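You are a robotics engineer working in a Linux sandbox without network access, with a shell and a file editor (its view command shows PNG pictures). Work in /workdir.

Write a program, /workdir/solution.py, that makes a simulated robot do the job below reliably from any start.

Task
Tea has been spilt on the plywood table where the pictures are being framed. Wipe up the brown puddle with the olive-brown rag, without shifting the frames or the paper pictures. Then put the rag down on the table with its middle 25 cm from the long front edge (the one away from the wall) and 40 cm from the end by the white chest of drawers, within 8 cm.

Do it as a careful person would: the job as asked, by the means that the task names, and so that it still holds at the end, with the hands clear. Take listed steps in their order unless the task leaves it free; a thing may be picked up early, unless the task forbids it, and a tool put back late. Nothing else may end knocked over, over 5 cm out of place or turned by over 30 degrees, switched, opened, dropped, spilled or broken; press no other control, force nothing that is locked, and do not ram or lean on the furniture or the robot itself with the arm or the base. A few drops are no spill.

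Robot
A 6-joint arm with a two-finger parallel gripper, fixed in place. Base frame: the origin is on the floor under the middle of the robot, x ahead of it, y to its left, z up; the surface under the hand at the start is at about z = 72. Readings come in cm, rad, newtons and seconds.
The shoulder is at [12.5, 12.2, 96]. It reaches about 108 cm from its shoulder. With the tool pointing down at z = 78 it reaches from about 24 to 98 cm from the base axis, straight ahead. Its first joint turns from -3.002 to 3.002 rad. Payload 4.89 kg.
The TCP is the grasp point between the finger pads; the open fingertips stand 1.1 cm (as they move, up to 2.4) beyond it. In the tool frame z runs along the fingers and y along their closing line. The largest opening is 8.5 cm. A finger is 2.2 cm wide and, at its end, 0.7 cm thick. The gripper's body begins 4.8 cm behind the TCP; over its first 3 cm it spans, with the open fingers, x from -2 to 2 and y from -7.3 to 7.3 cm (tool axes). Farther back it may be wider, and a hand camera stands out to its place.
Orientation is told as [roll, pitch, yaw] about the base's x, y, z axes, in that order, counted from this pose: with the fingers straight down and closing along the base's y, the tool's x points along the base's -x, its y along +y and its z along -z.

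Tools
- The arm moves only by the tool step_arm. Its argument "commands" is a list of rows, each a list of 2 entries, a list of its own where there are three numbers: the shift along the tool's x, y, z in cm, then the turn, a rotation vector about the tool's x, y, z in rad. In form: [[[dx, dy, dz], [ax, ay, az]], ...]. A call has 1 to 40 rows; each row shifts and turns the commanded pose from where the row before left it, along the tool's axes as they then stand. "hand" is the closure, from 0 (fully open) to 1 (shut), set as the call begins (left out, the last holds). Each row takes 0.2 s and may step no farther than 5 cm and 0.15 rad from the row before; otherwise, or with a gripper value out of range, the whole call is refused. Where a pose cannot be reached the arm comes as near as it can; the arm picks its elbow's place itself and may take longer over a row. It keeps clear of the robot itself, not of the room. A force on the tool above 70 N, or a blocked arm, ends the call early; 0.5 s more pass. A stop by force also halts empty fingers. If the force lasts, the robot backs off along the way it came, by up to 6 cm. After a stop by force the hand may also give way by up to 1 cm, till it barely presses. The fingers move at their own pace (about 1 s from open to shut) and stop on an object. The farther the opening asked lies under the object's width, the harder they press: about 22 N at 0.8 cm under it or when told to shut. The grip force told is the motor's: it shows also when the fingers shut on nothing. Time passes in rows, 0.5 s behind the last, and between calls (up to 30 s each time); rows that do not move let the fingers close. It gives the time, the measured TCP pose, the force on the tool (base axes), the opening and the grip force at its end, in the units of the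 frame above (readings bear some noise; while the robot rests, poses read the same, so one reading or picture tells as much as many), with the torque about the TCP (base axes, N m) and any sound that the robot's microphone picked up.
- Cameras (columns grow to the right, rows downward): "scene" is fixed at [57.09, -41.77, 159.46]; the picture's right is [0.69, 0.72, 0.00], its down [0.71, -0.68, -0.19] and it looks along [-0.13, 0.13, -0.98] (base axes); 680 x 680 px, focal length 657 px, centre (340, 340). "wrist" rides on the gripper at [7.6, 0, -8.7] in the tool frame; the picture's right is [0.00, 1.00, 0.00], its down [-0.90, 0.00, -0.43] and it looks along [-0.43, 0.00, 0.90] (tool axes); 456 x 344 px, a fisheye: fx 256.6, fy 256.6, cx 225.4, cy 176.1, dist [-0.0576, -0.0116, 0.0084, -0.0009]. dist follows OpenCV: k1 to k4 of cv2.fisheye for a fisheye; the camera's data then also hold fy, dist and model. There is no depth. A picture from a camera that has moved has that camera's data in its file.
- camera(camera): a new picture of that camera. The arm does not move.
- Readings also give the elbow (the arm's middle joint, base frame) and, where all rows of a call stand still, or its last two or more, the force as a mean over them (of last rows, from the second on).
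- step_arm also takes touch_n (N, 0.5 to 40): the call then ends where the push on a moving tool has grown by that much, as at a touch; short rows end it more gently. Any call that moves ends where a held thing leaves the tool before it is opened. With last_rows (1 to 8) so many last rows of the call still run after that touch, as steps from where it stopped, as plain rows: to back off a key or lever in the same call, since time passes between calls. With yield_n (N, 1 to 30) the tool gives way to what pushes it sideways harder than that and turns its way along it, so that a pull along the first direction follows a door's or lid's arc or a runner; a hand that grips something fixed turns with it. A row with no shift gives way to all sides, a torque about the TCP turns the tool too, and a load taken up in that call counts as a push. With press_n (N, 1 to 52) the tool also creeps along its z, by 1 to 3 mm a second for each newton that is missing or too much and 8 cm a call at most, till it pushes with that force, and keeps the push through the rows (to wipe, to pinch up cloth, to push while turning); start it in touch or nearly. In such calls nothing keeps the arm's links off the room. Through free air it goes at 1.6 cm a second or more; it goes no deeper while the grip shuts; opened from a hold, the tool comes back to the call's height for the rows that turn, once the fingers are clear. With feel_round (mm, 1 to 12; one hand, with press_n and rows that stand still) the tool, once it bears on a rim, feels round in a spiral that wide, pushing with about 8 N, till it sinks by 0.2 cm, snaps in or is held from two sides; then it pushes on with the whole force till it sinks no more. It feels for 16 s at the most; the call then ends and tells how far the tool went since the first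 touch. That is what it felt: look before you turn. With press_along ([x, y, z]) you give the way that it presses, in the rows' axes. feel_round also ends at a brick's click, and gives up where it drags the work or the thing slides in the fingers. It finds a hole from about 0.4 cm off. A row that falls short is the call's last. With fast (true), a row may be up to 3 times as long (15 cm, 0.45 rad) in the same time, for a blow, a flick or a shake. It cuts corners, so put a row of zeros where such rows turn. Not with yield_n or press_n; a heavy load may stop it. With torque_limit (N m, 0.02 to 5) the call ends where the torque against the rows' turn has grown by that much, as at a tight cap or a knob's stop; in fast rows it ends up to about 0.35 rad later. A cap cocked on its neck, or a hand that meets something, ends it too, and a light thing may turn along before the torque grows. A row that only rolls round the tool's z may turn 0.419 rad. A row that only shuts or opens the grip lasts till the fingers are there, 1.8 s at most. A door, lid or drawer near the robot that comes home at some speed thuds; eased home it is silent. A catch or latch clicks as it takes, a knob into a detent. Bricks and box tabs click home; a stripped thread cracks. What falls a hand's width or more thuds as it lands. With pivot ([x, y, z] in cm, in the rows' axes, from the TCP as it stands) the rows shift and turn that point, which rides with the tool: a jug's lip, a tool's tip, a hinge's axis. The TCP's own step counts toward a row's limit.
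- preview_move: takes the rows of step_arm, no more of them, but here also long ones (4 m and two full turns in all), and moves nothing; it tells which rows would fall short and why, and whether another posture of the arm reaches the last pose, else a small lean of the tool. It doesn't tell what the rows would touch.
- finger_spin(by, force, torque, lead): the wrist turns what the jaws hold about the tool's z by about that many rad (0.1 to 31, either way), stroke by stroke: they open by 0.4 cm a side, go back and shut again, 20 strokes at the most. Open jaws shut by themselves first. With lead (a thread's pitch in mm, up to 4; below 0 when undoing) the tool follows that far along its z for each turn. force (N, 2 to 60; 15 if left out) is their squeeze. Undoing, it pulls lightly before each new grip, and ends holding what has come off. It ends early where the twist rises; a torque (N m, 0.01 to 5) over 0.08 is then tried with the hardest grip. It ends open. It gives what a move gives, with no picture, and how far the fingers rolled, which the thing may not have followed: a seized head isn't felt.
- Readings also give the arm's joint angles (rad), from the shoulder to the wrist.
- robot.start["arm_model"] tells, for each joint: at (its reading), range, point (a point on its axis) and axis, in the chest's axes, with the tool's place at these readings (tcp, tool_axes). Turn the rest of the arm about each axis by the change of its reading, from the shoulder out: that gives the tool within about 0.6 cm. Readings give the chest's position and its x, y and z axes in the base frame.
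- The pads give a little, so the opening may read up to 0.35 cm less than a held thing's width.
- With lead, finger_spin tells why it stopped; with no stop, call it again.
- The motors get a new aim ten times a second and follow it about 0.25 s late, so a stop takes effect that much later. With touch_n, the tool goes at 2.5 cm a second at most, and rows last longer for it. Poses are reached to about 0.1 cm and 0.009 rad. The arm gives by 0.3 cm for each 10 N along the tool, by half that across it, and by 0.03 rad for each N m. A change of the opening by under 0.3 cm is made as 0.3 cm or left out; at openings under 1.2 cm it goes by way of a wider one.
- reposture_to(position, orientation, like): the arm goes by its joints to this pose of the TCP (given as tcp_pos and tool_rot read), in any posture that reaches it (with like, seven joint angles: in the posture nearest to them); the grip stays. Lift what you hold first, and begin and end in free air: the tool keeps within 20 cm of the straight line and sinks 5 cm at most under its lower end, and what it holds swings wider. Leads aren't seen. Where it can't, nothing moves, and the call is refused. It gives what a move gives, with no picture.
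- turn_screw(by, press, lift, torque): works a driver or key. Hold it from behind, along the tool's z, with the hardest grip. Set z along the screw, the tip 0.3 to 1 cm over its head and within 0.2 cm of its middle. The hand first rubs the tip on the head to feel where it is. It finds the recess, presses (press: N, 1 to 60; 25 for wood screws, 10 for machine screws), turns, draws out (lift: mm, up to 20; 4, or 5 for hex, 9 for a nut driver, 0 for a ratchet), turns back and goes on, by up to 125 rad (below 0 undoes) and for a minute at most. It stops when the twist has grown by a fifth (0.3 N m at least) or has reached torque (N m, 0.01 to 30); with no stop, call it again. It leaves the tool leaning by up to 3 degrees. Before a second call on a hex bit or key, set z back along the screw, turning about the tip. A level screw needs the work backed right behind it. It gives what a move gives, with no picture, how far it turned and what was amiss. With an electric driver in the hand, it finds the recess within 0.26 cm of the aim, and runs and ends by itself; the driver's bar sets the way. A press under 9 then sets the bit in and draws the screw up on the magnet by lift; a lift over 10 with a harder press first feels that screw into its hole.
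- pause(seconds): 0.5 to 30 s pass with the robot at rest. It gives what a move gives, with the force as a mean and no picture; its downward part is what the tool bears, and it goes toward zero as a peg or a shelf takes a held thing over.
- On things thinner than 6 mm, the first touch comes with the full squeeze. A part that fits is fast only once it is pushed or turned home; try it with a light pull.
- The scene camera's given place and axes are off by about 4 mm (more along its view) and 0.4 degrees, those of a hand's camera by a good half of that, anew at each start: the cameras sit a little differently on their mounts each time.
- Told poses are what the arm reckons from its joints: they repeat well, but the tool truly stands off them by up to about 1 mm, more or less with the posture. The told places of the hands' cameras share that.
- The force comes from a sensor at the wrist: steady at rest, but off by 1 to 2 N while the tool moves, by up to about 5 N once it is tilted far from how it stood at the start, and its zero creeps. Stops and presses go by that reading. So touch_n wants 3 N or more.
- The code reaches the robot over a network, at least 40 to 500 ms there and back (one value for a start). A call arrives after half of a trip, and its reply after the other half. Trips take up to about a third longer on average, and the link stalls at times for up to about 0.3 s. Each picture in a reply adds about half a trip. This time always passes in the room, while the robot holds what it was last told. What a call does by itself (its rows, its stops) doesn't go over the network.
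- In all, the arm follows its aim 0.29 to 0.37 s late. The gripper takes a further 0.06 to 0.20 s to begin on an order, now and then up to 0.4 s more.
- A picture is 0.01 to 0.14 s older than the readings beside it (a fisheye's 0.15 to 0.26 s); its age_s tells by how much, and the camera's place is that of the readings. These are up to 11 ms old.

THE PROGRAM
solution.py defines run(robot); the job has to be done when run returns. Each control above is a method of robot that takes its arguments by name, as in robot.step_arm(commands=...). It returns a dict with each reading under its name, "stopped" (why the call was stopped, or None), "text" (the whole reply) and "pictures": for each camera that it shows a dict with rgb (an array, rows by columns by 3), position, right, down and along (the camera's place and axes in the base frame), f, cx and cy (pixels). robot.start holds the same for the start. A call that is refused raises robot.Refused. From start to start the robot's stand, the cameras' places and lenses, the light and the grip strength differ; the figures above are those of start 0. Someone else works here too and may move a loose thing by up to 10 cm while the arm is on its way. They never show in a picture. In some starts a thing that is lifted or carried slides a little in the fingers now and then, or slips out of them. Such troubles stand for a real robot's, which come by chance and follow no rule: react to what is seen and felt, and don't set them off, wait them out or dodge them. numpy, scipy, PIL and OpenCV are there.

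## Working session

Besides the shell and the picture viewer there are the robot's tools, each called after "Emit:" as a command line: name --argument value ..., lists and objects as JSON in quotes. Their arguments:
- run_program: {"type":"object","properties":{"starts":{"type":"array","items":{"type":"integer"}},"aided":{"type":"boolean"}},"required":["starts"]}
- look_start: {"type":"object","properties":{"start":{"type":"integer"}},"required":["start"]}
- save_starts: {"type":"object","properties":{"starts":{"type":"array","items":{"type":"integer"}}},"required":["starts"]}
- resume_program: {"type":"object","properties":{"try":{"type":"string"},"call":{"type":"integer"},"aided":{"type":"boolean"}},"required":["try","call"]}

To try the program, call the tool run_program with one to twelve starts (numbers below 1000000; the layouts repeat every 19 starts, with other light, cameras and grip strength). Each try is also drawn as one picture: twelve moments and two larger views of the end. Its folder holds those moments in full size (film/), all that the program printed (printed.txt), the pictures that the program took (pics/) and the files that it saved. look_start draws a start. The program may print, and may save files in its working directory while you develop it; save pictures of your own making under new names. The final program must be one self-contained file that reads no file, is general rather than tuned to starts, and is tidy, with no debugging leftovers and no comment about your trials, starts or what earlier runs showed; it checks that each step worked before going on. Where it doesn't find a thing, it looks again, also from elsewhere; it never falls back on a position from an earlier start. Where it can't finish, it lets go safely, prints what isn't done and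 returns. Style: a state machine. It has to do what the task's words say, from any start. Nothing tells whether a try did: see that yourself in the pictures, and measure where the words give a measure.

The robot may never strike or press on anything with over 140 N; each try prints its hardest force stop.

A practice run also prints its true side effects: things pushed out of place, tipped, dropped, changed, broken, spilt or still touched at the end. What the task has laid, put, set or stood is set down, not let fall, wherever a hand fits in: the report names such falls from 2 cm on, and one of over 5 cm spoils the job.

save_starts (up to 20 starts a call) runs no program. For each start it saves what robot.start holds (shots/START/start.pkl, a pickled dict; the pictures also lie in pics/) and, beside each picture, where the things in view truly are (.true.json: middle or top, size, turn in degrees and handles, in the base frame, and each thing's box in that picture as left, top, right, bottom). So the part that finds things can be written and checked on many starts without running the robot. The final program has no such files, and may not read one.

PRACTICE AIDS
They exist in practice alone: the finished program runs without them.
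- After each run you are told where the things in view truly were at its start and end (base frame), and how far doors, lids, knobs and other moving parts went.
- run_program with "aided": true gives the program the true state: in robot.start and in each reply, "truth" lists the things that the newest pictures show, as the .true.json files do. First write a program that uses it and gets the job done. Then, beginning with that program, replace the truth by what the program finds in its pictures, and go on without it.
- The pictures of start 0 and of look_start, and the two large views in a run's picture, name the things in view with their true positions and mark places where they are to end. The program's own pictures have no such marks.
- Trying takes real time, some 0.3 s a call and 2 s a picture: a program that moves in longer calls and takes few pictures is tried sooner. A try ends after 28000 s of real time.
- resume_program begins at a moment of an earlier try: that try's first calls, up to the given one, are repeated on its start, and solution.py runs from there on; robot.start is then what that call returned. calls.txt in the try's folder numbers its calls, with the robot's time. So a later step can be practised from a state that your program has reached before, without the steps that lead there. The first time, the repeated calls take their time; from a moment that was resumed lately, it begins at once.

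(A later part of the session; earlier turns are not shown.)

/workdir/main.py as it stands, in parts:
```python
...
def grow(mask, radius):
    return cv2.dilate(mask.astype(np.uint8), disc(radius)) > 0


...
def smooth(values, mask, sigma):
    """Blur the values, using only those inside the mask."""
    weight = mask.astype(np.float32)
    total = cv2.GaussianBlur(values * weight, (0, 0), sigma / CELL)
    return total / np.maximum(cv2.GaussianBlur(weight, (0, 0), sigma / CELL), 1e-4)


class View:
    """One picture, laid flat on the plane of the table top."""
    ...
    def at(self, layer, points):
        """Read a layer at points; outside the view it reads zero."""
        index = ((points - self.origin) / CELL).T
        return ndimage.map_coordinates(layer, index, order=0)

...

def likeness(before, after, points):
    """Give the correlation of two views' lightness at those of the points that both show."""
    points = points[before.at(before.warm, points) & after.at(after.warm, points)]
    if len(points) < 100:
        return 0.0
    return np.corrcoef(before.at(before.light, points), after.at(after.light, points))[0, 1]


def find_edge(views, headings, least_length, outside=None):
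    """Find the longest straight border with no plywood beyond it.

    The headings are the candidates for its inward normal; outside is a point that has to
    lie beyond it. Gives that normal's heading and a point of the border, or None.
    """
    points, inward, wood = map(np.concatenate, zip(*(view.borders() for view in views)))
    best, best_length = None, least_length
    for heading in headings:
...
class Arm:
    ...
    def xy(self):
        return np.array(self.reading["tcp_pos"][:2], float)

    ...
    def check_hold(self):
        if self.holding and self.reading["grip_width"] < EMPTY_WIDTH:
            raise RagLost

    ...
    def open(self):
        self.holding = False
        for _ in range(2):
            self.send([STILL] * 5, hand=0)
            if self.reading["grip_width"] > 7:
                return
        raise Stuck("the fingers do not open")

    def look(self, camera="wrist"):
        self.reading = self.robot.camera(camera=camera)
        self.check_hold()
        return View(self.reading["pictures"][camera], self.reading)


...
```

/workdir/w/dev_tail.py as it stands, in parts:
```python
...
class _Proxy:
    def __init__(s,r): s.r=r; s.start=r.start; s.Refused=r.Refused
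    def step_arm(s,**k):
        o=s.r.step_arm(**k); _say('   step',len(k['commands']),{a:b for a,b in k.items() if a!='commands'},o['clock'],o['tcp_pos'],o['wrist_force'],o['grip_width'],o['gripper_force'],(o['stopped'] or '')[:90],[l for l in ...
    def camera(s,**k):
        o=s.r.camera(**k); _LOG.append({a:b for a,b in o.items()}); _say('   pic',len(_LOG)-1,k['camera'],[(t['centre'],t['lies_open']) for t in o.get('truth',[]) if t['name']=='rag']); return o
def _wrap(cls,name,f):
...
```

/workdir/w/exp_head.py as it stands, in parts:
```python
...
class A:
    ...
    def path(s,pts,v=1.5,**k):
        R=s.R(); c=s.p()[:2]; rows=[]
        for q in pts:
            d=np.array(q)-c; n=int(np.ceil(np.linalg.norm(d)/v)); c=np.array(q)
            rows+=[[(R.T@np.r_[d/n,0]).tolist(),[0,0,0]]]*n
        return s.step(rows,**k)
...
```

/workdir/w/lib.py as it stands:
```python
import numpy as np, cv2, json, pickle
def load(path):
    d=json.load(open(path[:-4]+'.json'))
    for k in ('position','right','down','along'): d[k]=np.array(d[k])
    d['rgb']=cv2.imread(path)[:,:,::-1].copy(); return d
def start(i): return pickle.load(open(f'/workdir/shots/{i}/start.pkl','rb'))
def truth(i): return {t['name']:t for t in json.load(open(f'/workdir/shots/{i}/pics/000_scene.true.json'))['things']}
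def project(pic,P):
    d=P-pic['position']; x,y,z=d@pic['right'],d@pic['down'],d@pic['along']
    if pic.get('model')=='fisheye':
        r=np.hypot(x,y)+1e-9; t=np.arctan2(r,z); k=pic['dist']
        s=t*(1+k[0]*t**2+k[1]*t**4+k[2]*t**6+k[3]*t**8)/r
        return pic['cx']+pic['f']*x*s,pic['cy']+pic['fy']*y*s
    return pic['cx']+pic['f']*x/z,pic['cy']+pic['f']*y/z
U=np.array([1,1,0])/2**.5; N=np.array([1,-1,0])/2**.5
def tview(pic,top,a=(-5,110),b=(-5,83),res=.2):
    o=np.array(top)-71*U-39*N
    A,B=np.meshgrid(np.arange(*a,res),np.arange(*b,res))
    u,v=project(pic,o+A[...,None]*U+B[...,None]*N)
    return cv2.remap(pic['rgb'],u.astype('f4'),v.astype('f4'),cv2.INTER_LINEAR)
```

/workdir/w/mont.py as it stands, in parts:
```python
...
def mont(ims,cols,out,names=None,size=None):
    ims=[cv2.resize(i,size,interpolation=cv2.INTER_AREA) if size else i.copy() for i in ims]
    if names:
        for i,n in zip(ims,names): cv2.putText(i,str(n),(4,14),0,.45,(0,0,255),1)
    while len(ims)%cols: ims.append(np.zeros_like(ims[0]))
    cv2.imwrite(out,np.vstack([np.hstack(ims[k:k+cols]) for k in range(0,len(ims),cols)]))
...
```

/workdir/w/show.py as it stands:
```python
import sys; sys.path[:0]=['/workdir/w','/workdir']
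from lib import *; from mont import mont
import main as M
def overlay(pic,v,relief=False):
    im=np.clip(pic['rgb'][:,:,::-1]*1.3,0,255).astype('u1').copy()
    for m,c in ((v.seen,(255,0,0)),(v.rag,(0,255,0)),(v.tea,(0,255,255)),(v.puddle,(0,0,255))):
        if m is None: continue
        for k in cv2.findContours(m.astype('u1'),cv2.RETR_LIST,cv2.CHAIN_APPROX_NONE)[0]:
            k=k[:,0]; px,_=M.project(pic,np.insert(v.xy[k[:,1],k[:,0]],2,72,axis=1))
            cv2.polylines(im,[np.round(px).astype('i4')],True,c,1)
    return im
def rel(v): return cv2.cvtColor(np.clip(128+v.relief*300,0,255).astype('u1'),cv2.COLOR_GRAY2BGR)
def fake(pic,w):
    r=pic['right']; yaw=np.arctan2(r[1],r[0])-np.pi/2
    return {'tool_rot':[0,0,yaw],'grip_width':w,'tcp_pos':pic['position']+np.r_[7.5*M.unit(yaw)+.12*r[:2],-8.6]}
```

Emit:
run_program --starts '[7,8,9,10,11,12,13,33]' --aided true

```text
start 7: the program crashed; ended at 3 s after 2 calls; force stops 0; side effects: none; picture: runs/007_start7/film.png
truly, at the start (base frame, cm): rag middle [66.1, -46.3, 72.2], its own corners [[67.0, -32.6, 72.1], [63.6, -33.3, 72.3], [78.2, -49.2, 72.4], [79.4, -49.6, 72.1]], 50% lying open; plywood table top [75.7, -30.4, 72.0], turned -135.0 degrees
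truly, at the end (base frame, cm): rag middle [66.1, -46.3, 72.2], its own corners [[67.0, -32.6, 72.1], [63.6, -33.3, 72.3], [78.2, -49.2, 72.4], [79.4, -49.6, 72.1]], 50% lying open; plywood table top [75.7, -30.4, 72.0], turned -135.0 degrees
Traceback (most recent call last):
  File "solution.py", line 672, in run
    try: Job(_Proxy(robot)).run()
         ~~~~~~~~~~~~~~~~~~~~~~^^
  File "solution.py", line 455, in run
    state = state()
  File "solution.py", line 659, in h
    r=g(self,*a,**k)
  File "solution.py", line 659, in h
    r=g(self,*a,**k)
  File "solution.py", line 524, in find_goal
    self.views.append(self.look_from(self.table.point(along, inward), SURVEY_HEIGHT))
                      ~~~~~~~~~~~~~~^^^^^^^^^^^^^^^^^^^^^^^^^^^^^^^^^^^^^^^^^^^^^^^^
  File "solution.py", line 469, in look_from
    return self.arm.look()
           ~~~~~~~~~~~~~^^
  File "solution.py", line 430, in look
    return View(self.reading["pictures"][camera], self.reading)
  File "solution.py", line 158, in __init__
    free = (~gripper_outline(picture, reading)).astype(np.float32)
             ~~~~~~~~~~~~~~~^^^^^^^^^^^^^^^^^^
  File "solution.py", line 96, in gripper_outline
    half = reading["grip_width"] / 2
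           ~~~~~~~^^^^^^^^^^^^^^
KeyError: 'grip_width'

start 8: the program crashed; ended at 2 s after 2 calls; force stops 0; side effects: none; picture: runs/007_start8/film.png
truly, at the start (base frame, cm): rag middle [69.6, -42.8, 72.2], its own corners [[70.5, -29.0, 72.1], [67.1, -29.8, 72.3], [81.7, -45.7, 72.4], [82.9, -46.1, 72.1]], 50% lying open; plywood table top [79.2, -26.9, 72.0], turned -135.0 degrees
truly, at the end (base frame, cm): rag middle [69.6, -42.8, 72.2], its own corners [[70.5, -29.0, 72.1], [67.1, -29.8, 72.3], [81.7, -45.7, 72.4], [82.9, -46.1, 72.1]], 50% lying open; plywood table top [79.2, -26.9, 72.0], turned -135.0 degrees
Traceback (most recent call last):
  File "solution.py", line 672, in run
    try: Job(_Proxy(robot)).run()
         ~~~~~~~~~~~~~~~~~~~~~~^^
  File "solution.py", line 455, in run
    state = state()
  File "solution.py", line 659, in h
    r=g(self,*a,**k)
  File "solution.py", line 659, in h
    r=g(self,*a,**k)
  File "solution.py", line 524, in find_goal
    self.views.append(self.look_from(self.table.point(along, inward), SURVEY_HEIGHT))
                      ~~~~~~~~~~~~~~^^^^^^^^^^^^^^^^^^^^^^^^^^^^^^^^^^^^^^^^^^^^^^^^
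  File "solution.py", line 469, in look_from
    return self.arm.look()
           ~~~~~~~~~~~~~^^
  File "solution.py", line 430, in look
    return View(self.reading["pictures"][camera], self.reading)
  File "solution.py", line 158, in __init__
    free = (~gripper_outline(picture, reading)).astype(np.float32)
             ~~~~~~~~~~~~~~~^^^^^^^^^^^^^^^^^^
  File "solution.py", line 96, in gripper_outline
    half = reading["grip_width"] / 2
           ~~~~~~~^^^^^^^^^^^^^^
KeyError: 'grip_width'

start 9: the program crashed; ended at 2 s after 2 calls; force stops 0; side effects: none; picture: runs/007_start9/film.png
truly, at the start (base frame, cm): rag middle [62.6, -49.9, 72.2], its own corners [[63.5, -36.1, 72.1], [60.0, -36.9, 72.3], [74.6, -52.8, 72.4], [75.8, -53.1, 72.1]], 50% lying open; plywood table top [72.1, -33.9, 72.0], turned -135.0 degrees
truly, at the end (base frame, cm): rag middle [62.6, -49.9, 72.2], its own corners [[63.5, -36.1, 72.1], [60.0, -36.9, 72.3], [74.6, -52.8, 72.4], [75.8, -53.1, 72.1]], 50% lying open; plywood table top [72.1, -33.9, 72.0], turned -135.0 degrees
Traceback (most recent call last):
  File "solution.py", line 672, in run
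    try: Job(_Proxy(robot)).run()
         ~~~~~~~~~~~~~~~~~~~~~~^^
  File "solution.py", line 455, in run
    state = state()
  File "solution.py", line 659, in h
    r=g(self,*a,**k)
  File "solution.py", line 659, in h
    r=g(self,*a,**k)
  File "solution.py", line 524, in find_goal
    self.views.append(self.look_from(self.table.point(along, inward), SURVEY_HEIGHT))
                      ~~~~~~~~~~~~~~^^^^^^^^^^^^^^^^^^^^^^^^^^^^^^^^^^^^^^^^^^^^^^^^
  File "solution.py", line 469, in look_from
    return self.arm.look()
           ~~~~~~~~~~~~~^^
  File "solution.py", line 430, in look
    return View(self.reading["pictures"][camera], self.reading)
  File "solution.py", line 158, in __init__
    free = (~gripper_outline(picture, reading)).astype(np.float32)
             ~~~~~~~~~~~~~~~^^^^^^^^^^^^^^^^^^
  File "solution.py", line 96, in gripper_outline
    half = reading["grip_width"] / 2
           ~~~~~~~^^^^^^^^^^^^^^
KeyError: 'grip_width'

start 10: the program crashed; ended at 3 s after 2 calls; force stops 0; side effects: none; picture: runs/007_start10/film.png
truly, at the start (base frame, cm): rag middle [69.6, -49.9, 72.2], its own corners [[70.5, -36.1, 72.1], [67.1, -36.9, 72.3], [81.7, -52.8, 72.4], [82.9, -53.1, 72.1]], 50% lying open; plywood table top [79.2, -33.9, 72.0], turned -135.0 degrees
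truly, at the end (base frame, cm): rag middle [69.6, -49.9, 72.2], its own corners [[70.5, -36.1, 72.1], [67.1, -36.9, 72.3], [81.7, -52.8, 72.4], [82.9, -53.1, 72.1]], 50% lying open; plywood table top [79.2, -33.9, 72.0], turned -135.0 degrees
Traceback (most recent call last):
  File "solution.py", line 672, in run
    try: Job(_Proxy(robot)).run()
         ~~~~~~~~~~~~~~~~~~~~~~^^
  File "solution.py", line 455, in run
    state = state()
  File "solution.py", line 659, in h
    r=g(self,*a,**k)
  File "solution.py", line 659, in h
    r=g(self,*a,**k)
  File "solution.py", line 524, in find_goal
    self.views.append(self.look_from(self.table.point(along, inward), SURVEY_HEIGHT))
                      ~~~~~~~~~~~~~~^^^^^^^^^^^^^^^^^^^^^^^^^^^^^^^^^^^^^^^^^^^^^^^^
  File "solution.py", line 469, in look_from
    return self.arm.look()
           ~~~~~~~~~~~~~^^
  File "solution.py", line 430, in look
    return View(self.reading["pictures"][camera], self.reading)
  File "solution.py", line 158, in __init__
    free = (~gripper_outline(picture, reading)).astype(np.float32)
             ~~~~~~~~~~~~~~~^^^^^^^^^^^^^^^^^^
  File "solution.py", line 96, in gripper_outline
    half = reading["grip_width"] / 2
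           ~~~~~~~^^^^^^^^^^^^^^
KeyError: 'grip_width'

start 11: the program crashed; ended at 3 s after 2 calls; force stops 0; side effects: none; picture: runs/007_start11/film.png
truly, at the start (base frame, cm): rag middle [66.1, -46.3, 72.2], its own corners [[67.0, -32.6, 72.1], [63.6, -33.4, 72.3], [78.2, -49.2, 72.4], [79.4, -49.6, 72.1]], 50% lying open; plywood table top [75.7, -30.4, 72.0], turned -135.0 degrees
truly, at the end (base frame, cm): rag middle [66.1, -46.3, 72.2], its own corners [[67.0, -32.6, 72.1], [63.6, -33.4, 72.3], [78.2, -49.2, 72.4], [79.4, -49.6, 72.1]], 50% lying open; plywood table top [75.7, -30.4, 72.0], turned -135.0 degrees
Traceback (most recent call last):
  File "solution.py", line 672, in run
    try: Job(_Proxy(robot)).run()
         ~~~~~~~~~~~~~~~~~~~~~~^^
  File "solution.py", line 455, in run
    state = state()
  File "solution.py", line 659, in h
    r=g(self,*a,**k)
  File "solution.py", line 659, in h
    r=g(self,*a,**k)
  File "solution.py", line 524, in find_goal
    self.views.append(self.look_from(self.table.point(along, inward), SURVEY_HEIGHT))
                      ~~~~~~~~~~~~~~^^^^^^^^^^^^^^^^^^^^^^^^^^^^^^^^^^^^^^^^^^^^^^^^
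  File "solution.py", line 469, in look_from
    return self.arm.look()
           ~~~~~~~~~~~~~^^
  File "solution.py", line 430, in look
    return View(self.reading["pictures"][camera], self.reading)
  File "solution.py", line 158, in __init__
    free = (~gripper_outline(picture, reading)).astype(np.float32)
             ~~~~~~~~~~~~~~~^^^^^^^^^^^^^^^^^^
  File "solution.py", line 96, in gripper_outline
    half = reading["grip_width"] / 2
           ~~~~~~~^^^^^^^^^^^^^^
KeyError: 'grip_width'

start 12: the program crashed; ended at 5 s after 2 calls; force stops 0; side effects: none; picture: runs/007_start12/film.png
truly, at the start (base frame, cm): rag middle [62.6, -49.9, 72.2], its own corners [[63.5, -36.1, 72.1], [60.0, -36.9, 72.3], [74.6, -52.8, 72.4], [75.8, -53.1, 72.1]], 50% lying open; plywood table top [72.1, -33.9, 72.0], turned -135.0 degrees
truly, at the end (base frame, cm): rag middle [62.6, -49.9, 72.2], its own corners [[63.5, -36.1, 72.1], [60.0, -36.9, 72.3], [74.6, -52.8, 72.4], [75.8, -53.1, 72.1]], 50% lying open; plywood table top [72.1, -33.9, 72.0], turned -135.0 degrees
Traceback (most recent call last):
  File "solution.py", line 672, in run
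    try: Job(_Proxy(robot)).run()
         ~~~~~~~~~~~~~~~~~~~~~~^^
  File "solution.py", line 455, in run
    state = state()
  File "solution.py", line 659, in h
    r=g(self,*a,**k)
  File "solution.py", line 659, in h
    r=g(self,*a,**k)
  File "solution.py", line 524, in find_goal
    self.views.append(self.look_from(self.table.point(along, inward), SURVEY_HEIGHT))
                      ~~~~~~~~~~~~~~^^^^^^^^^^^^^^^^^^^^^^^^^^^^^^^^^^^^^^^^^^^^^^^^
  File "solution.py", line 469, in look_from
    return self.arm.look()
           ~~~~~~~~~~~~~^^
  File "solution.py", line 430, in look
    return View(self.reading["pictures"][camera], self.reading)
  File "solution.py", line 158, in __init__
    free = (~gripper_outline(picture, reading)).astype(np.float32)
             ~~~~~~~~~~~~~~~^^^^^^^^^^^^^^^^^^
  File "solution.py", line 96, in gripper_outline
    half = reading["grip_width"] / 2
           ~~~~~~~^^^^^^^^^^^^^^
KeyError: 'grip_width'

start 13: the program crashed; ended at 3 s after 2 calls; force stops 0; side effects: none; picture: runs/007_start13/film.png
truly, at the start (base frame, cm): rag middle [69.6, -49.9, 72.2], its own corners [[70.5, -36.1, 72.1], [67.1, -36.9, 72.3], [81.7, -52.8, 72.4], [82.9, -53.2, 72.1]], 50% lying open; plywood table top [79.2, -33.9, 72.0], turned -135.0 degrees
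truly, at the end (base frame, cm): rag middle [69.6, -49.9, 72.2], its own corners [[70.5, -36.1, 72.1], [67.1, -36.9, 72.3], [81.7, -52.8, 72.4], [82.9, -53.2, 72.1]], 50% lying open; plywood table top [79.2, -33.9, 72.0], turned -135.0 degrees
Traceback (most recent call last):
  File "solution.py", line 672, in run
    try: Job(_Proxy(robot)).run()
         ~~~~~~~~~~~~~~~~~~~~~~^^
  File "solution.py", line 455, in run
    state = state()
  File "solution.py", line 659, in h
    r=g(self,*a,**k)
  File "solution.py", line 659, in h
    r=g(self,*a,**k)
  File "solution.py", line 524, in find_goal
    self.views.append(self.look_from(self.table.point(along, inward), SURVEY_HEIGHT))
                      ~~~~~~~~~~~~~~^^^^^^^^^^^^^^^^^^^^^^^^^^^^^^^^^^^^^^^^^^^^^^^^
  File "solution.py", line 469, in look_from
    return self.arm.look()
           ~~~~~~~~~~~~~^^
  File "solution.py", line 430, in look
    return View(self.reading["pictures"][camera], self.reading)
  File "solution.py", line 158, in __init__
    free = (~gripper_outline(picture, reading)).astype(np.float32)
             ~~~~~~~~~~~~~~~^^^^^^^^^^^^^^^^^^
  File "solution.py", line 96, in gripper_outline
    half = reading["grip_width"] / 2
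           ~~~~~~~^^^^^^^^^^^^^^
KeyError: 'grip_width'

start 33: the program crashed; ended at 3 s after 2 calls; force stops 0; side effects: none; picture: runs/007_start33/film.png
truly, at the start (base frame, cm): rag middle [66.1, -46.3, 72.2], its own corners [[67.0, -32.6, 72.1], [63.6, -33.3, 72.3], [78.2, -49.2, 72.4], [79.4, -49.6, 72.1]], 50% lying open; plywood table top [75.7, -30.4, 72.0], turned -135.0 degrees
truly, at the end (base frame, cm): rag middle [66.1, -46.3, 72.2], its own corners [[67.0, -32.6, 72.1], [63.6, -33.3, 72.3], [78.2, -49.2, 72.4], [79.4, -49.6, 72.1]], 50% lying open; plywood table top [75.7, -30.4, 72.0], turned -135.0 degrees
Traceback (most recent call last):
  File "solution.py", line 672, in run
    try: Job(_Proxy(robot)).run()
         ~~~~~~~~~~~~~~~~~~~~~~^^
  File "solution.py", line 455, in run
    state = state()
  File "solution.py", line 659, in h
    r=g(self,*a,**k)
  File "solution.py", line 659, in h
    r=g(self,*a,**k)
  File "solution.py", line 524, in find_goal
    self.views.append(self.look_from(self.table.point(along, inward), SURVEY_HEIGHT))
                      ~~~~~~~~~~~~~~^^^^^^^^^^^^^^^^^^^^^^^^^^^^^^^^^^^^^^^^^^^^^^^^
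  File "solution.py", line 469, in look_from
    return self.arm.look()
           ~~~~~~~~~~~~~^^
  File "solution.py", line 430, in look
    return View(self.reading["pictures"][camera], self.reading)
  File "solution.py", line 158, in __init__
    free = (~gripper_outline(picture, reading)).astype(np.float32)
             ~~~~~~~~~~~~~~~^^^^^^^^^^^^^^^^^^
  File "solution.py", line 96, in gripper_outline
    half = reading["grip_width"] / 2
           ~~~~~~~^^^^^^^^^^^^^^
KeyError: 'grip_width'
```

```bash
cd /workdir; python3 - <<'EOF'
s=open('main.py').read()
s=s.replace('''        self.reading = self.robot.camera(camera=camera)
        self.check_hold()
        return View(self.reading["pictures"][camera], self.reading)
''','''        return View(self.robot.camera(camera=camera)["pictures"][camera], self.reading)
''')
a=s.index("def likeness"); b=s.index("def find_edge")
s=s[:a]+'''def likeness(before, after, points):
    """Give the correlation of two views' patterns at those of the points that both show."""
    points = points[before.at(before.warm, points) & after.at(after.warm, points)]
    if len(points) < 100:
        return 0.0
    patterns = [view.at(smooth(view.light, view.warm, 0.7) - smooth(view.light, view.warm, 2.5), points)
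                for view in (before, after)]
    return np.corrcoef(*patterns)[0, 1]


'''+s[b:]
open('main.py','w').write(s)
s=open('w/dev_tail.py').read()
s=s.replace("s.start=r.start;","s.start=s.last=r.start;").replace("o=s.r.step_arm(**k);","o=s.last=s.r.step_arm(**k);").replace("_LOG.append({a:b for a,b in o.items()})","_LOG.append({**s.last,**o})")
open('w/dev_tail.py','w').write(s)
EOF
cat main.py w/dev_tail.py > solution.py; ls runs/007_start7
python3 - <<'EOF'
import sys,glob; sys.path[:0]=['w']
from show import *
r='runs/003_start0/pics/'
a=load(r+'023_wrist.png'); b=load(r+'027_wrist.png')
va=M.View(a,fake(a,8.5))
for d in (0,1,2,3,5,8):
  o=[]
  for dirn in (U,N,-U,-N):
    c=dict(b); c['position']=b['position']+d*dirn; vb=M.View(c,fake(c,6.8)); o.append(round(M.likeness(va,vb,va.xy[M.grow(va.rag,3)]),2))
  print(d,np.array(o))
EOF
```

```text
calls.txt
film
film.png
log.pkl
log.txt
pics
printed.txt
solution.py
0 [0.83 0.83 0.83 0.83]
1 [0.56 0.66 0.67 0.8 ]
2 [0.13 0.49 0.29 0.63]
3 [-0.18  0.38 -0.01  0.47]
5 [-0.29  0.36 -0.12  0.29]
8 [ 0.21  0.33 -0.02  0.24]
```

Emit:
run_program --starts '[9,33]' --aided true

```text
start 9: the program ran to its end; ended at 80 s after 35 calls; force stops 0; side effects: none; picture: runs/008_start9/film.png
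truly, at the start (base frame, cm): rag middle [62.6, -49.9, 72.2], its own corners [[63.5, -36.1, 72.1], [60.0, -36.9, 72.3], [74.6, -52.8, 72.4], [75.8, -53.1, 72.1]], 50% lying open; plywood table top [72.1, -33.9, 72.0], turned -135.0 degrees
truly, at the end (base frame, cm): rag middle [41.1, -44.9, 73.5], its own corners [[38.9, -40.5, 72.1], [45.5, -39.4, 72.1], [48.1, -51.6, 72.3], [45.7, -48.1, 72.3]], 24% lying open; plywood table top [72.1, -33.9, 72.0], turned -135.0 degrees
The tea is wiped up.
The rag lies at its place.

start 33: the program ran to its end; ended at 86 s after 35 calls; force stops 0; side effects: none; picture: runs/008_start33/film.png
truly, at the start (base frame, cm): rag middle [66.1, -46.3, 72.2], its own corners [[67.0, -32.6, 72.1], [63.6, -33.3, 72.3], [78.2, -49.2, 72.4], [79.4, -49.6, 72.1]], 50% lying open; plywood table top [75.7, -30.4, 72.0], turned -135.0 degrees
truly, at the end (base frame, cm): rag middle [43.3, -41.0, 73.3], its own corners [[42.4, -31.7, 72.6], [39.7, -30.6, 72.8], [50.3, -38.8, 72.2], [48.2, -40.8, 72.2]], 28% lying open; plywood table top [75.7, -30.4, 72.0], turned -135.0 degrees
The tea is wiped up.
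The rag lies at its place.
```

```bash
cd /workdir; cut -c1-130 runs/008_start9/log.txt; grep -v "^   " runs/008_start33/log.txt | tr '\n' ';'
cat > w/ev.py <<'EOF'
# before/after crops of the spill, contrast stretched, from the run's own wrist pictures
import sys,glob,re,os; sys.path[:0]=['/workdir/w']
from lib import *; from mont import mont
ims=[];nm=[]
for d in sys.argv[1:]:
    ps=[load(f) for f in sorted(glob.glob(d+'/pics/*wrist.png'))[1:]]
    ps=[p for p in ps if abs(p['position'][2]-98.6)<1]
    p=ps[-1]; c=np.r_[ps[0]['position'][:2],72]+7.5*N
    A,B=np.meshgrid(np.arange(-13,13,.1),np.arange(-11,10,.1)); u,v=project(p,c+A[...,None]*U+B[...,None]*N)
    t=cv2.remap(cv2.GaussianBlur(p['rgb'].astype('f4'),(0,0),.7),u.astype('f4'),v.astype('f4'),cv2.INTER_LINEAR)
    ims.append(np.clip(140+(t/np.median(t.reshape(-1,3),0)-1)*300,0,255).astype('u1')[:,:,::-1].copy()); nm.append(d[5:]+f' n={len(ps)}')
mont(ims,min(6,len(ims)),'/workdir/w/a.png',nm)
EOF
```

```text
find_front_edge 0.0
find_goal 0.0
   step 7 {} 2.3 [29.41, -36.61, 105.02] [0.5, 0.5, 0.1] 8.5 0.1  
   pic 0 wrist [([62.6, -49.9, 72.2], 0.5)]
  find_goal (array([ 39.5, -45.4]), np.float64(-45.0))
find_puddle 2.3
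   step 11 {} 5.4 [56.4, -20.87, 90.1] [-0.6, 0.1, -0.2] 8.5 0.0  
   pic 1 wrist [([62.6, -49.9, 72.2], 0.5)]
  find_puddle (array([ 56.5, -21.2]), 36.4375, 36.4375)
find_rag 5.4
   pic 2 scene [([62.6, -49.9, 72.2], 0.5)]
   step 10 {} 8.4 [61.5, -48.62, 96.11] [0.3, 0.6, 0.1] 8.5 0.1  
   pic 3 wrist [([62.6, -49.9, 72.2], 0.5)]
  centre_on_rag (array([ 62.3, -49.8]), array([ 62.3, -49.7]), np.float64(357.8125))
pick_up 8.4
   step 7 {} 10.8 [62.24, -49.69, 78.01] [-0.1, 0.2, 0.4] 8.5 0.1  
   step 2 {} 11.8 [62.24, -49.69, 78.02] [0.1, 0.1, 0.4] 8.5 0.0  
   step 15 {'touch_n': 4.0} 14.9 [62.25, -49.68, 73.18] [-0.3, 0.8, 1.9] 8.5 0.3 stopped in row 12: the force on the tool changed 
   pic 4 wrist [([62.6, -49.9, 72.2], 0.51)]
  likeness 0.73
   step 5 {'press_n': 8.0} 16.7 [62.25, -49.69, 73.15] [-0.9, 1.6, 6.9] 8.5 0.3  
   step 6 {'press_n': 8.0, 'hand': 1} 23.5 [62.24, -49.81, 74.48] [-1.8, -1.1, 9.3] 0.66 14.6  
   step 7 {} 25.6 [62.24, -49.7, 84.5] [-0.2, 0.5, -0.3] 0.35 4.2  
wipe 25.6
   step 16 {} 29.5 [56.34, -21.36, 85.11] [-0.4, 0.2, 0.4] 0.35 4.4  
   pic 5 wrist [([56.9, -21.5, 80.9], 0.16)]
   step 5 {} 31.3 [56.6, -21.18, 77.99] [-0.4, -0.1, 0.0] 0.35 3.7  
   step 2 {} 32.4 [56.59, -21.18, 77.99] [-0.3, 0.2, 0.1] 0.35 4.6  
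   step 14 {'touch_n': 4.0} 34.7 [56.58, -21.24, 75.0] [-0.6, -0.5, 1.1] 0.35 4.4 stopped in row 9: the force on the tool changed 
   step 40 {'press_n': 5.0} 43.4 [60.79, -20.86, 74.63] [1.2, 2.3, 4.4] 0.39 4.3  
   step 11 {'press_n': 5.0} 46.2 [56.49, -21.31, 74.65] [-1.3, -2.6, 5.7] 0.35 4.1  
   step 40 {'press_n': 5.0} 54.9 [61.09, -19.87, 74.65] [1.3, -0.7, 3.5] 0.35 4.0  
   step 11 {'press_n': 5.0} 57.8 [56.63, -20.98, 74.65] [-0.5, 3.0, 4.7] 0.35 4.6  
   step 7 {} 59.9 [56.58, -20.95, 84.84] [-0.4, 0.5, -0.9] 0.35 3.9  
check_wipe 59.9
   step 12 {} 63.0 [42.41, -35.38, 85.0] [0.6, 0.9, -0.1] 0.35 4.2  
   pic 6 wrist [([43.2, -35.5, 80.9], 0.17)]
  tea_left 0.0
put_down 63.0
   step 7 {} 65.2 [39.53, -45.36, 85.04] [-0.1, 0.5, -0.8] 0.35 4.0  
   step 5 {} 66.9 [39.52, -45.39, 77.96] [0.1, 0.2, 0.6] 0.35 3.6  
   step 14 {'touch_n': 4.0} 69.2 [39.56, -45.46, 74.86] [0.2, 0.1, 1.4] 0.35 4.1 stopped in row 9: the force on the tool changed b
   step 5 {'hand': 0} 71.9 [39.56, -45.34, 74.86] [-0.2, 0.0, -0.3] 8.5 0.1  
   step 8 {} 74.2 [39.52, -45.33, 96.0] [0.2, 0.8, -0.4] 8.5 0.1  
check_result 74.2
   step 10 {} 76.9 [56.41, -21.15, 89.96] [-0.4, 0.1, 0.0] 8.5 0.1  
   pic 7 wrist [([41.1, -44.9, 73.5], 0.24)]
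  tea_left 0.0
   step 10 {} 79.7 [39.58, -45.5, 95.9] [0.1, 0.5, -0.1] 8.5 0.1  
   pic 8 wrist [([41.1, -44.9, 73.5], 0.24)]
report 79.7
find_front_edge 0.0;find_goal 0.0;  find_goal (array([ 42.6, -42.5]), np.float64(-45.3));find_puddle 2.4;  find_puddle (array([ 60. , -17.8]), 38.25, 38.25);find_rag 6.5;  centre_on_rag (array([ 65.8, -46.4]), array([ 65.8, -46.3]), np.float64(367.9375));pick_up 10.4;  likeness 0.76;wipe 26.7;check_wipe 63.0;  tea_left 0.0;put_down 66.2;check_result 78.9;  tea_left 0.0;report 85.2;
```

Emit:
run_program --starts '[7,8,10,11,12,13,14,15,16,17,18,19]' --aided true

```text
start 7: the program ran to its end; ended at 92 s after 35 calls; force stops 0; side effects: none; picture: runs/009_start7/film.png
truly, at the start (base frame, cm): rag middle [66.1, -46.3, 72.2], its own corners [[67.0, -32.6, 72.1], [63.6, -33.3, 72.3], [78.2, -49.2, 72.4], [79.4, -49.6, 72.1]], 50% lying open; plywood table top [75.7, -30.4, 72.0], turned -135.0 degrees
truly, at the end (base frame, cm): rag middle [44.2, -40.9, 73.3], its own corners [[41.2, -31.2, 72.1], [40.4, -31.3, 72.4], [53.4, -39.1, 72.1], [52.1, -37.7, 72.1]], 26% lying open; plywood table top [75.7, -30.4, 72.0], turned -135.0 degrees
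The tea is wiped up.
The rag lies at its place.

start 8: the program ran to its end; ended at 78 s after 35 calls; force stops 0; side effects: none; picture: runs/009_start8/film.png
truly, at the start (base frame, cm): rag middle [69.6, -42.8, 72.2], its own corners [[70.5, -29.0, 72.1], [67.1, -29.8, 72.3], [81.7, -45.7, 72.4], [82.9, -46.1, 72.1]], 50% lying open; plywood table top [79.2, -26.9, 72.0], turned -135.0 degrees
truly, at the end (base frame, cm): rag middle [46.6, -38.3, 73.3], its own corners [[45.3, -28.4, 72.1], [43.3, -28.1, 72.6], [53.4, -39.5, 72.1], [50.7, -39.9, 72.5]], 26% lying open; plywood table top [79.2, -26.9, 72.0], turned -135.0 degrees
The tea is wiped up.
The rag lies at its place.

start 10: the program ran to its end; ended at 94 s after 35 calls; force stops 0; side effects: none; picture: runs/009_start10/film.png
truly, at the start (base frame, cm): rag middle [69.6, -49.9, 72.2], its own corners [[70.5, -36.1, 72.1], [67.1, -36.9, 72.3], [81.7, -52.8, 72.4], [82.9, -53.1, 72.1]], 50% lying open; plywood table top [79.2, -33.9, 72.0], turned -135.0 degrees
truly, at the end (base frame, cm): rag middle [45.6, -46.6, 73.3], its own corners [[44.4, -39.3, 72.1], [40.0, -36.9, 72.6], [54.3, -52.1, 73.6], [51.3, -50.0, 72.5]], 26% lying open; plywood table top [79.2, -33.9, 72.0], turned -135.0 degrees
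The tea is wiped up.
The rag lies at its place.

start 11: the program ran to its end; ended at 80 s after 35 calls; force stops 0; side effects: none; picture: runs/009_start11/film.png
truly, at the start (base frame, cm): rag middle [66.1, -46.3, 72.2], its own corners [[67.0, -32.6, 72.1], [63.6, -33.4, 72.3], [78.2, -49.2, 72.4], [79.4, -49.6, 72.1]], 50% lying open; plywood table top [75.7, -30.4, 72.0], turned -135.0 degrees
truly, at the end (base frame, cm): rag middle [42.8, -41.8, 73.4], its own corners [[44.6, -33.7, 72.1], [39.0, -31.1, 72.3], [52.8, -42.4, 72.8], [48.9, -42.8, 72.0]], 26% lying open; plywood table top [75.7, -30.4, 72.0], turned -135.0 degrees
The tea is wiped up.
The rag lies at its place.

start 12: the program ran to its end; ended at 92 s after 35 calls; force stops 0; side effects: none; picture: runs/009_start12/film.png
truly, at the start (base frame, cm): rag middle [62.6, -49.9, 72.2], its own corners [[63.5, -36.1, 72.1], [60.0, -36.9, 72.3], [74.6, -52.8, 72.4], [75.8, -53.1, 72.1]], 50% lying open; plywood table top [72.1, -33.9, 72.0], turned -135.0 degrees
truly, at the end (base frame, cm): rag middle [37.9, -46.1, 73.3], its own corners [[39.8, -35.2, 72.0], [37.0, -34.9, 72.4], [44.0, -54.7, 72.1], [43.0, -51.7, 72.1]], 26% lying open; plywood table top [72.1, -33.9, 72.0], turned -135.0 degrees
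The tea is wiped up.
The rag lies at its place.

start 13: the program ran to its end; ended at 84 s after 35 calls; force stops 0; side effects: none; picture: runs/009_start13/film.png
truly, at the start (base frame, cm): rag middle [69.6, -49.9, 72.2], its own corners [[70.5, -36.1, 72.1], [67.1, -36.9, 72.3], [81.7, -52.8, 72.4], [82.9, -53.2, 72.1]], 50% lying open; plywood table top [79.2, -33.9, 72.0], turned -135.0 degrees
truly, at the end (base frame, cm): rag middle [47.4, -45.5, 73.5], its own corners [[44.3, -40.1, 72.7], [51.6, -40.0, 72.6], [55.7, -51.7, 72.3], [51.8, -52.9, 72.1]], 24% lying open; plywood table top [79.2, -33.9, 72.0], turned -135.0 degrees
The tea is wiped up.
The rag lies at its place.

start 14: the program ran to its end; ended at 85 s after 35 calls; force stops 0; side effects: none; picture: runs/009_start14/film.png
truly, at the start (base frame, cm): rag middle [66.1, -46.3, 72.2], its own corners [[67.0, -32.6, 72.1], [63.6, -33.3, 72.3], [78.2, -49.2, 72.4], [79.4, -49.6, 72.1]], 50% lying open; plywood table top [75.7, -30.4, 72.0], turned -135.0 degrees
truly, at the end (base frame, cm): rag middle [43.1, -42.1, 73.4], its own corners [[38.6, -34.3, 72.1], [39.3, -32.6, 72.3], [53.5, -42.6, 72.6], [50.5, -43.8, 72.0]], 25% lying open; plywood table top [75.7, -30.4, 72.0], turned -135.0 degrees
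The tea is wiped up.
The rag lies at its place.

start 15: the program ran to its end; ended at 87 s after 35 calls; force stops 0; side effects: none; picture: runs/009_start15/film.png
truly, at the start (base frame, cm): rag middle [69.6, -49.9, 72.2], its own corners [[70.5, -36.1, 72.1], [67.1, -36.9, 72.3], [81.7, -52.8, 72.4], [82.9, -53.2, 72.1]], 50% lying open; plywood table top [79.2, -33.9, 72.0], turned -135.0 degrees
truly, at the end (base frame, cm): rag middle [46.0, -45.9, 73.3], its own corners [[43.8, -40.3, 72.5], [43.9, -34.1, 72.4], [53.4, -53.6, 72.1], [52.0, -49.8, 72.1]], 26% lying open; plywood table top [79.2, -33.9, 72.0], turned -135.0 degrees
The tea is wiped up.
The rag lies at its place.

start 16: the program ran to its end; ended at 92 s after 35 calls; force stops 0; side effects: none; picture: runs/009_start16/film.png
truly, at the start (base frame, cm): rag middle [66.1, -46.3, 72.2], its own corners [[67.0, -32.6, 72.1], [63.6, -33.3, 72.3], [78.2, -49.2, 72.4], [79.4, -49.6, 72.1]], 50% lying open; plywood table top [75.7, -30.4, 72.0], turned -135.0 degrees
truly, at the end (base frame, cm): rag middle [43.0, -42.9, 73.6], its own corners [[41.6, -38.3, 72.5], [40.7, -33.5, 72.1], [48.2, -44.8, 72.6], [48.6, -45.9, 72.9]], 24% lying open; plywood table top [75.7, -30.4, 72.0], turned -135.0 degrees
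The tea is wiped up.
The rag lies at its place.

start 17: the program ran to its end; ended at 79 s after 35 calls; force stops 0; side effects: none; picture: runs/009_start17/film.png
truly, at the start (base frame, cm): rag middle [69.6, -49.9, 72.2], its own corners [[70.5, -36.1, 72.1], [67.1, -36.9, 72.3], [81.7, -52.8, 72.4], [82.9, -53.1, 72.1]], 50% lying open; plywood table top [79.2, -33.9, 72.0], turned -135.0 degrees
truly, at the end (base frame, cm): rag middle [46.5, -45.9, 73.2], its own corners [[44.7, -36.2, 72.1], [43.5, -35.9, 72.4], [56.7, -48.1, 72.5], [54.6, -47.7, 72.4]], 26% lying open; plywood table top [79.2, -33.9, 72.0], turned -135.0 degrees
The tea is wiped up.
The rag lies at its place.

start 18: the program ran to its end; ended at 79 s after 35 calls; force stops 0; side effects: none; picture: runs/009_start18/film.png
truly, at the start (base frame, cm): rag middle [66.1, -46.3, 72.2], its own corners [[67.0, -32.6, 72.1], [63.6, -33.3, 72.3], [78.2, -49.2, 72.4], [79.4, -49.6, 72.1]], 50% lying open; plywood table top [75.7, -30.4, 72.0], turned -135.0 degrees
truly, at the end (base frame, cm): rag middle [41.9, -42.3, 73.6], its own corners [[37.4, -36.6, 72.0], [42.3, -34.0, 72.6], [49.8, -49.8, 72.1], [46.9, -46.7, 72.0]], 21% lying open; plywood table top [75.7, -30.4, 72.0], turned -135.0 degrees
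The tea is wiped up.
The rag lies at its place.

start 19: the program ran to its end; ended at 89 s after 37 calls; force stops 0; side effects: none; picture: runs/009_start19/film.png
truly, at the start (base frame, cm): rag middle [69.6, -42.8, 72.2], its own corners [[70.5, -29.0, 72.1], [67.1, -29.8, 72.3], [81.7, -45.7, 72.4], [82.9, -46.1, 72.1]], 50% lying open; plywood table top [79.2, -26.9, 72.0], turned -135.0 degrees
truly, at the end (base frame, cm): rag middle [47.5, -37.1, 73.5], its own corners [[45.5, -27.5, 72.2], [44.8, -26.9, 72.8], [56.8, -35.2, 72.1], [53.7, -39.8, 72.7]], 25% lying open; plywood table top [79.2, -26.9, 72.0], turned -135.0 degrees
The tea is wiped up.
The rag lies at its place.
```

```bash
cd /workdir; for d in runs/009_*; do echo -n "$d "; grep -E "likeness|tea_left|centre_on|  find_puddle" $d/log.txt | sed -e 's/array//g; s/np.float64//; s/centre_on_rag//; s/find_puddle//' | tr -s ' \n' ' '; echo; done; python3 w/ev.py runs/008_* runs/009_*
```

```text
runs/009_start10  (([ 63.7, -21.5]), 38.25, 38.25) (([ 69.4, -50.1]), ([ 69.4, -50. ]), (366.8125)) likeness 0.83 tea_left 0.0 tea_left 0.0 
runs/009_start11  (([ 60. , -17.6]), 39.25, 39.25) (([ 65.7, -46.3]), ([ 65.7, -46.2]), (368.0)) likeness 0.75 tea_left 0.0 tea_left 0.0 
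runs/009_start12  (([ 56.2, -21.3]), 39.625, 39.625) (([ 62. , -49.7]), ([ 62. , -49.6]), (385.9375)) likeness 0.69 tea_left 0.0 tea_left 0.0 
runs/009_start13  (([ 63.9, -21.6]), 38.25, 38.25) (([ 69.7, -50.3]), ([ 69.7, -50.2]), (363.5)) likeness 0.82 tea_left 0.0 tea_left 0.0 
runs/009_start14  (([ 60. , -17.8]), 37.25, 37.25) (([ 65.8, -46.3]), ([ 65.8, -46.2]), (359.3125)) likeness 0.74 tea_left 0.0 tea_left 0.0 
runs/009_start15  (([ 63.9, -21.1]), 38.1875, 38.1875) (([ 69.7, -49.7]), ([ 69.7, -49.6]), (362.9375)) likeness 0.79 tea_left 0.0 tea_left 0.0 
runs/009_start16  (([ 60.2, -17.9]), 38.9375, 38.9375) (([ 66.1, -46.5]), ([ 66.1, -46.4]), (374.75)) likeness 0.75 tea_left 0.0 tea_left 0.0 
runs/009_start17  (([ 63.5, -21.5]), 38.75, 38.75) (([ 69.3, -50. ]), ([ 69.3, -49.9]), (374.0625)) likeness 0.79 tea_left 0.0 tea_left 0.0 
runs/009_start18  (([ 60. , -18.3]), 38.375, 38.375) (([ 65.7, -46.9]), ([ 65.7, -46.8]), (373.5)) likeness 0.71 tea_left 0.0 tea_left 0.0 
runs/009_start19  (([ 63.7, -14.2]), 37.9375, 37.9375) (([ 69.5, -42.8]), ([ 69.4, -42.7]), (369.75)) likeness 0.73 tea_left 0.0 tea_left 0.0 
runs/009_start7  (([ 60.1, -17.8]), 36.9375, 36.9375) (([ 65.9, -46.4]), ([ 65.9, -46.3]), (365.25)) likeness 0.78 tea_left 0.0 tea_left 0.0 
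runs/009_start8  (([ 63.6, -14.3]), 36.625, 36.625) (([ 69.3, -42.9]), ([ 69.3, -42.8]), (367.1875)) likeness 0.73 tea_left 0.0 tea_left 0.0 
```

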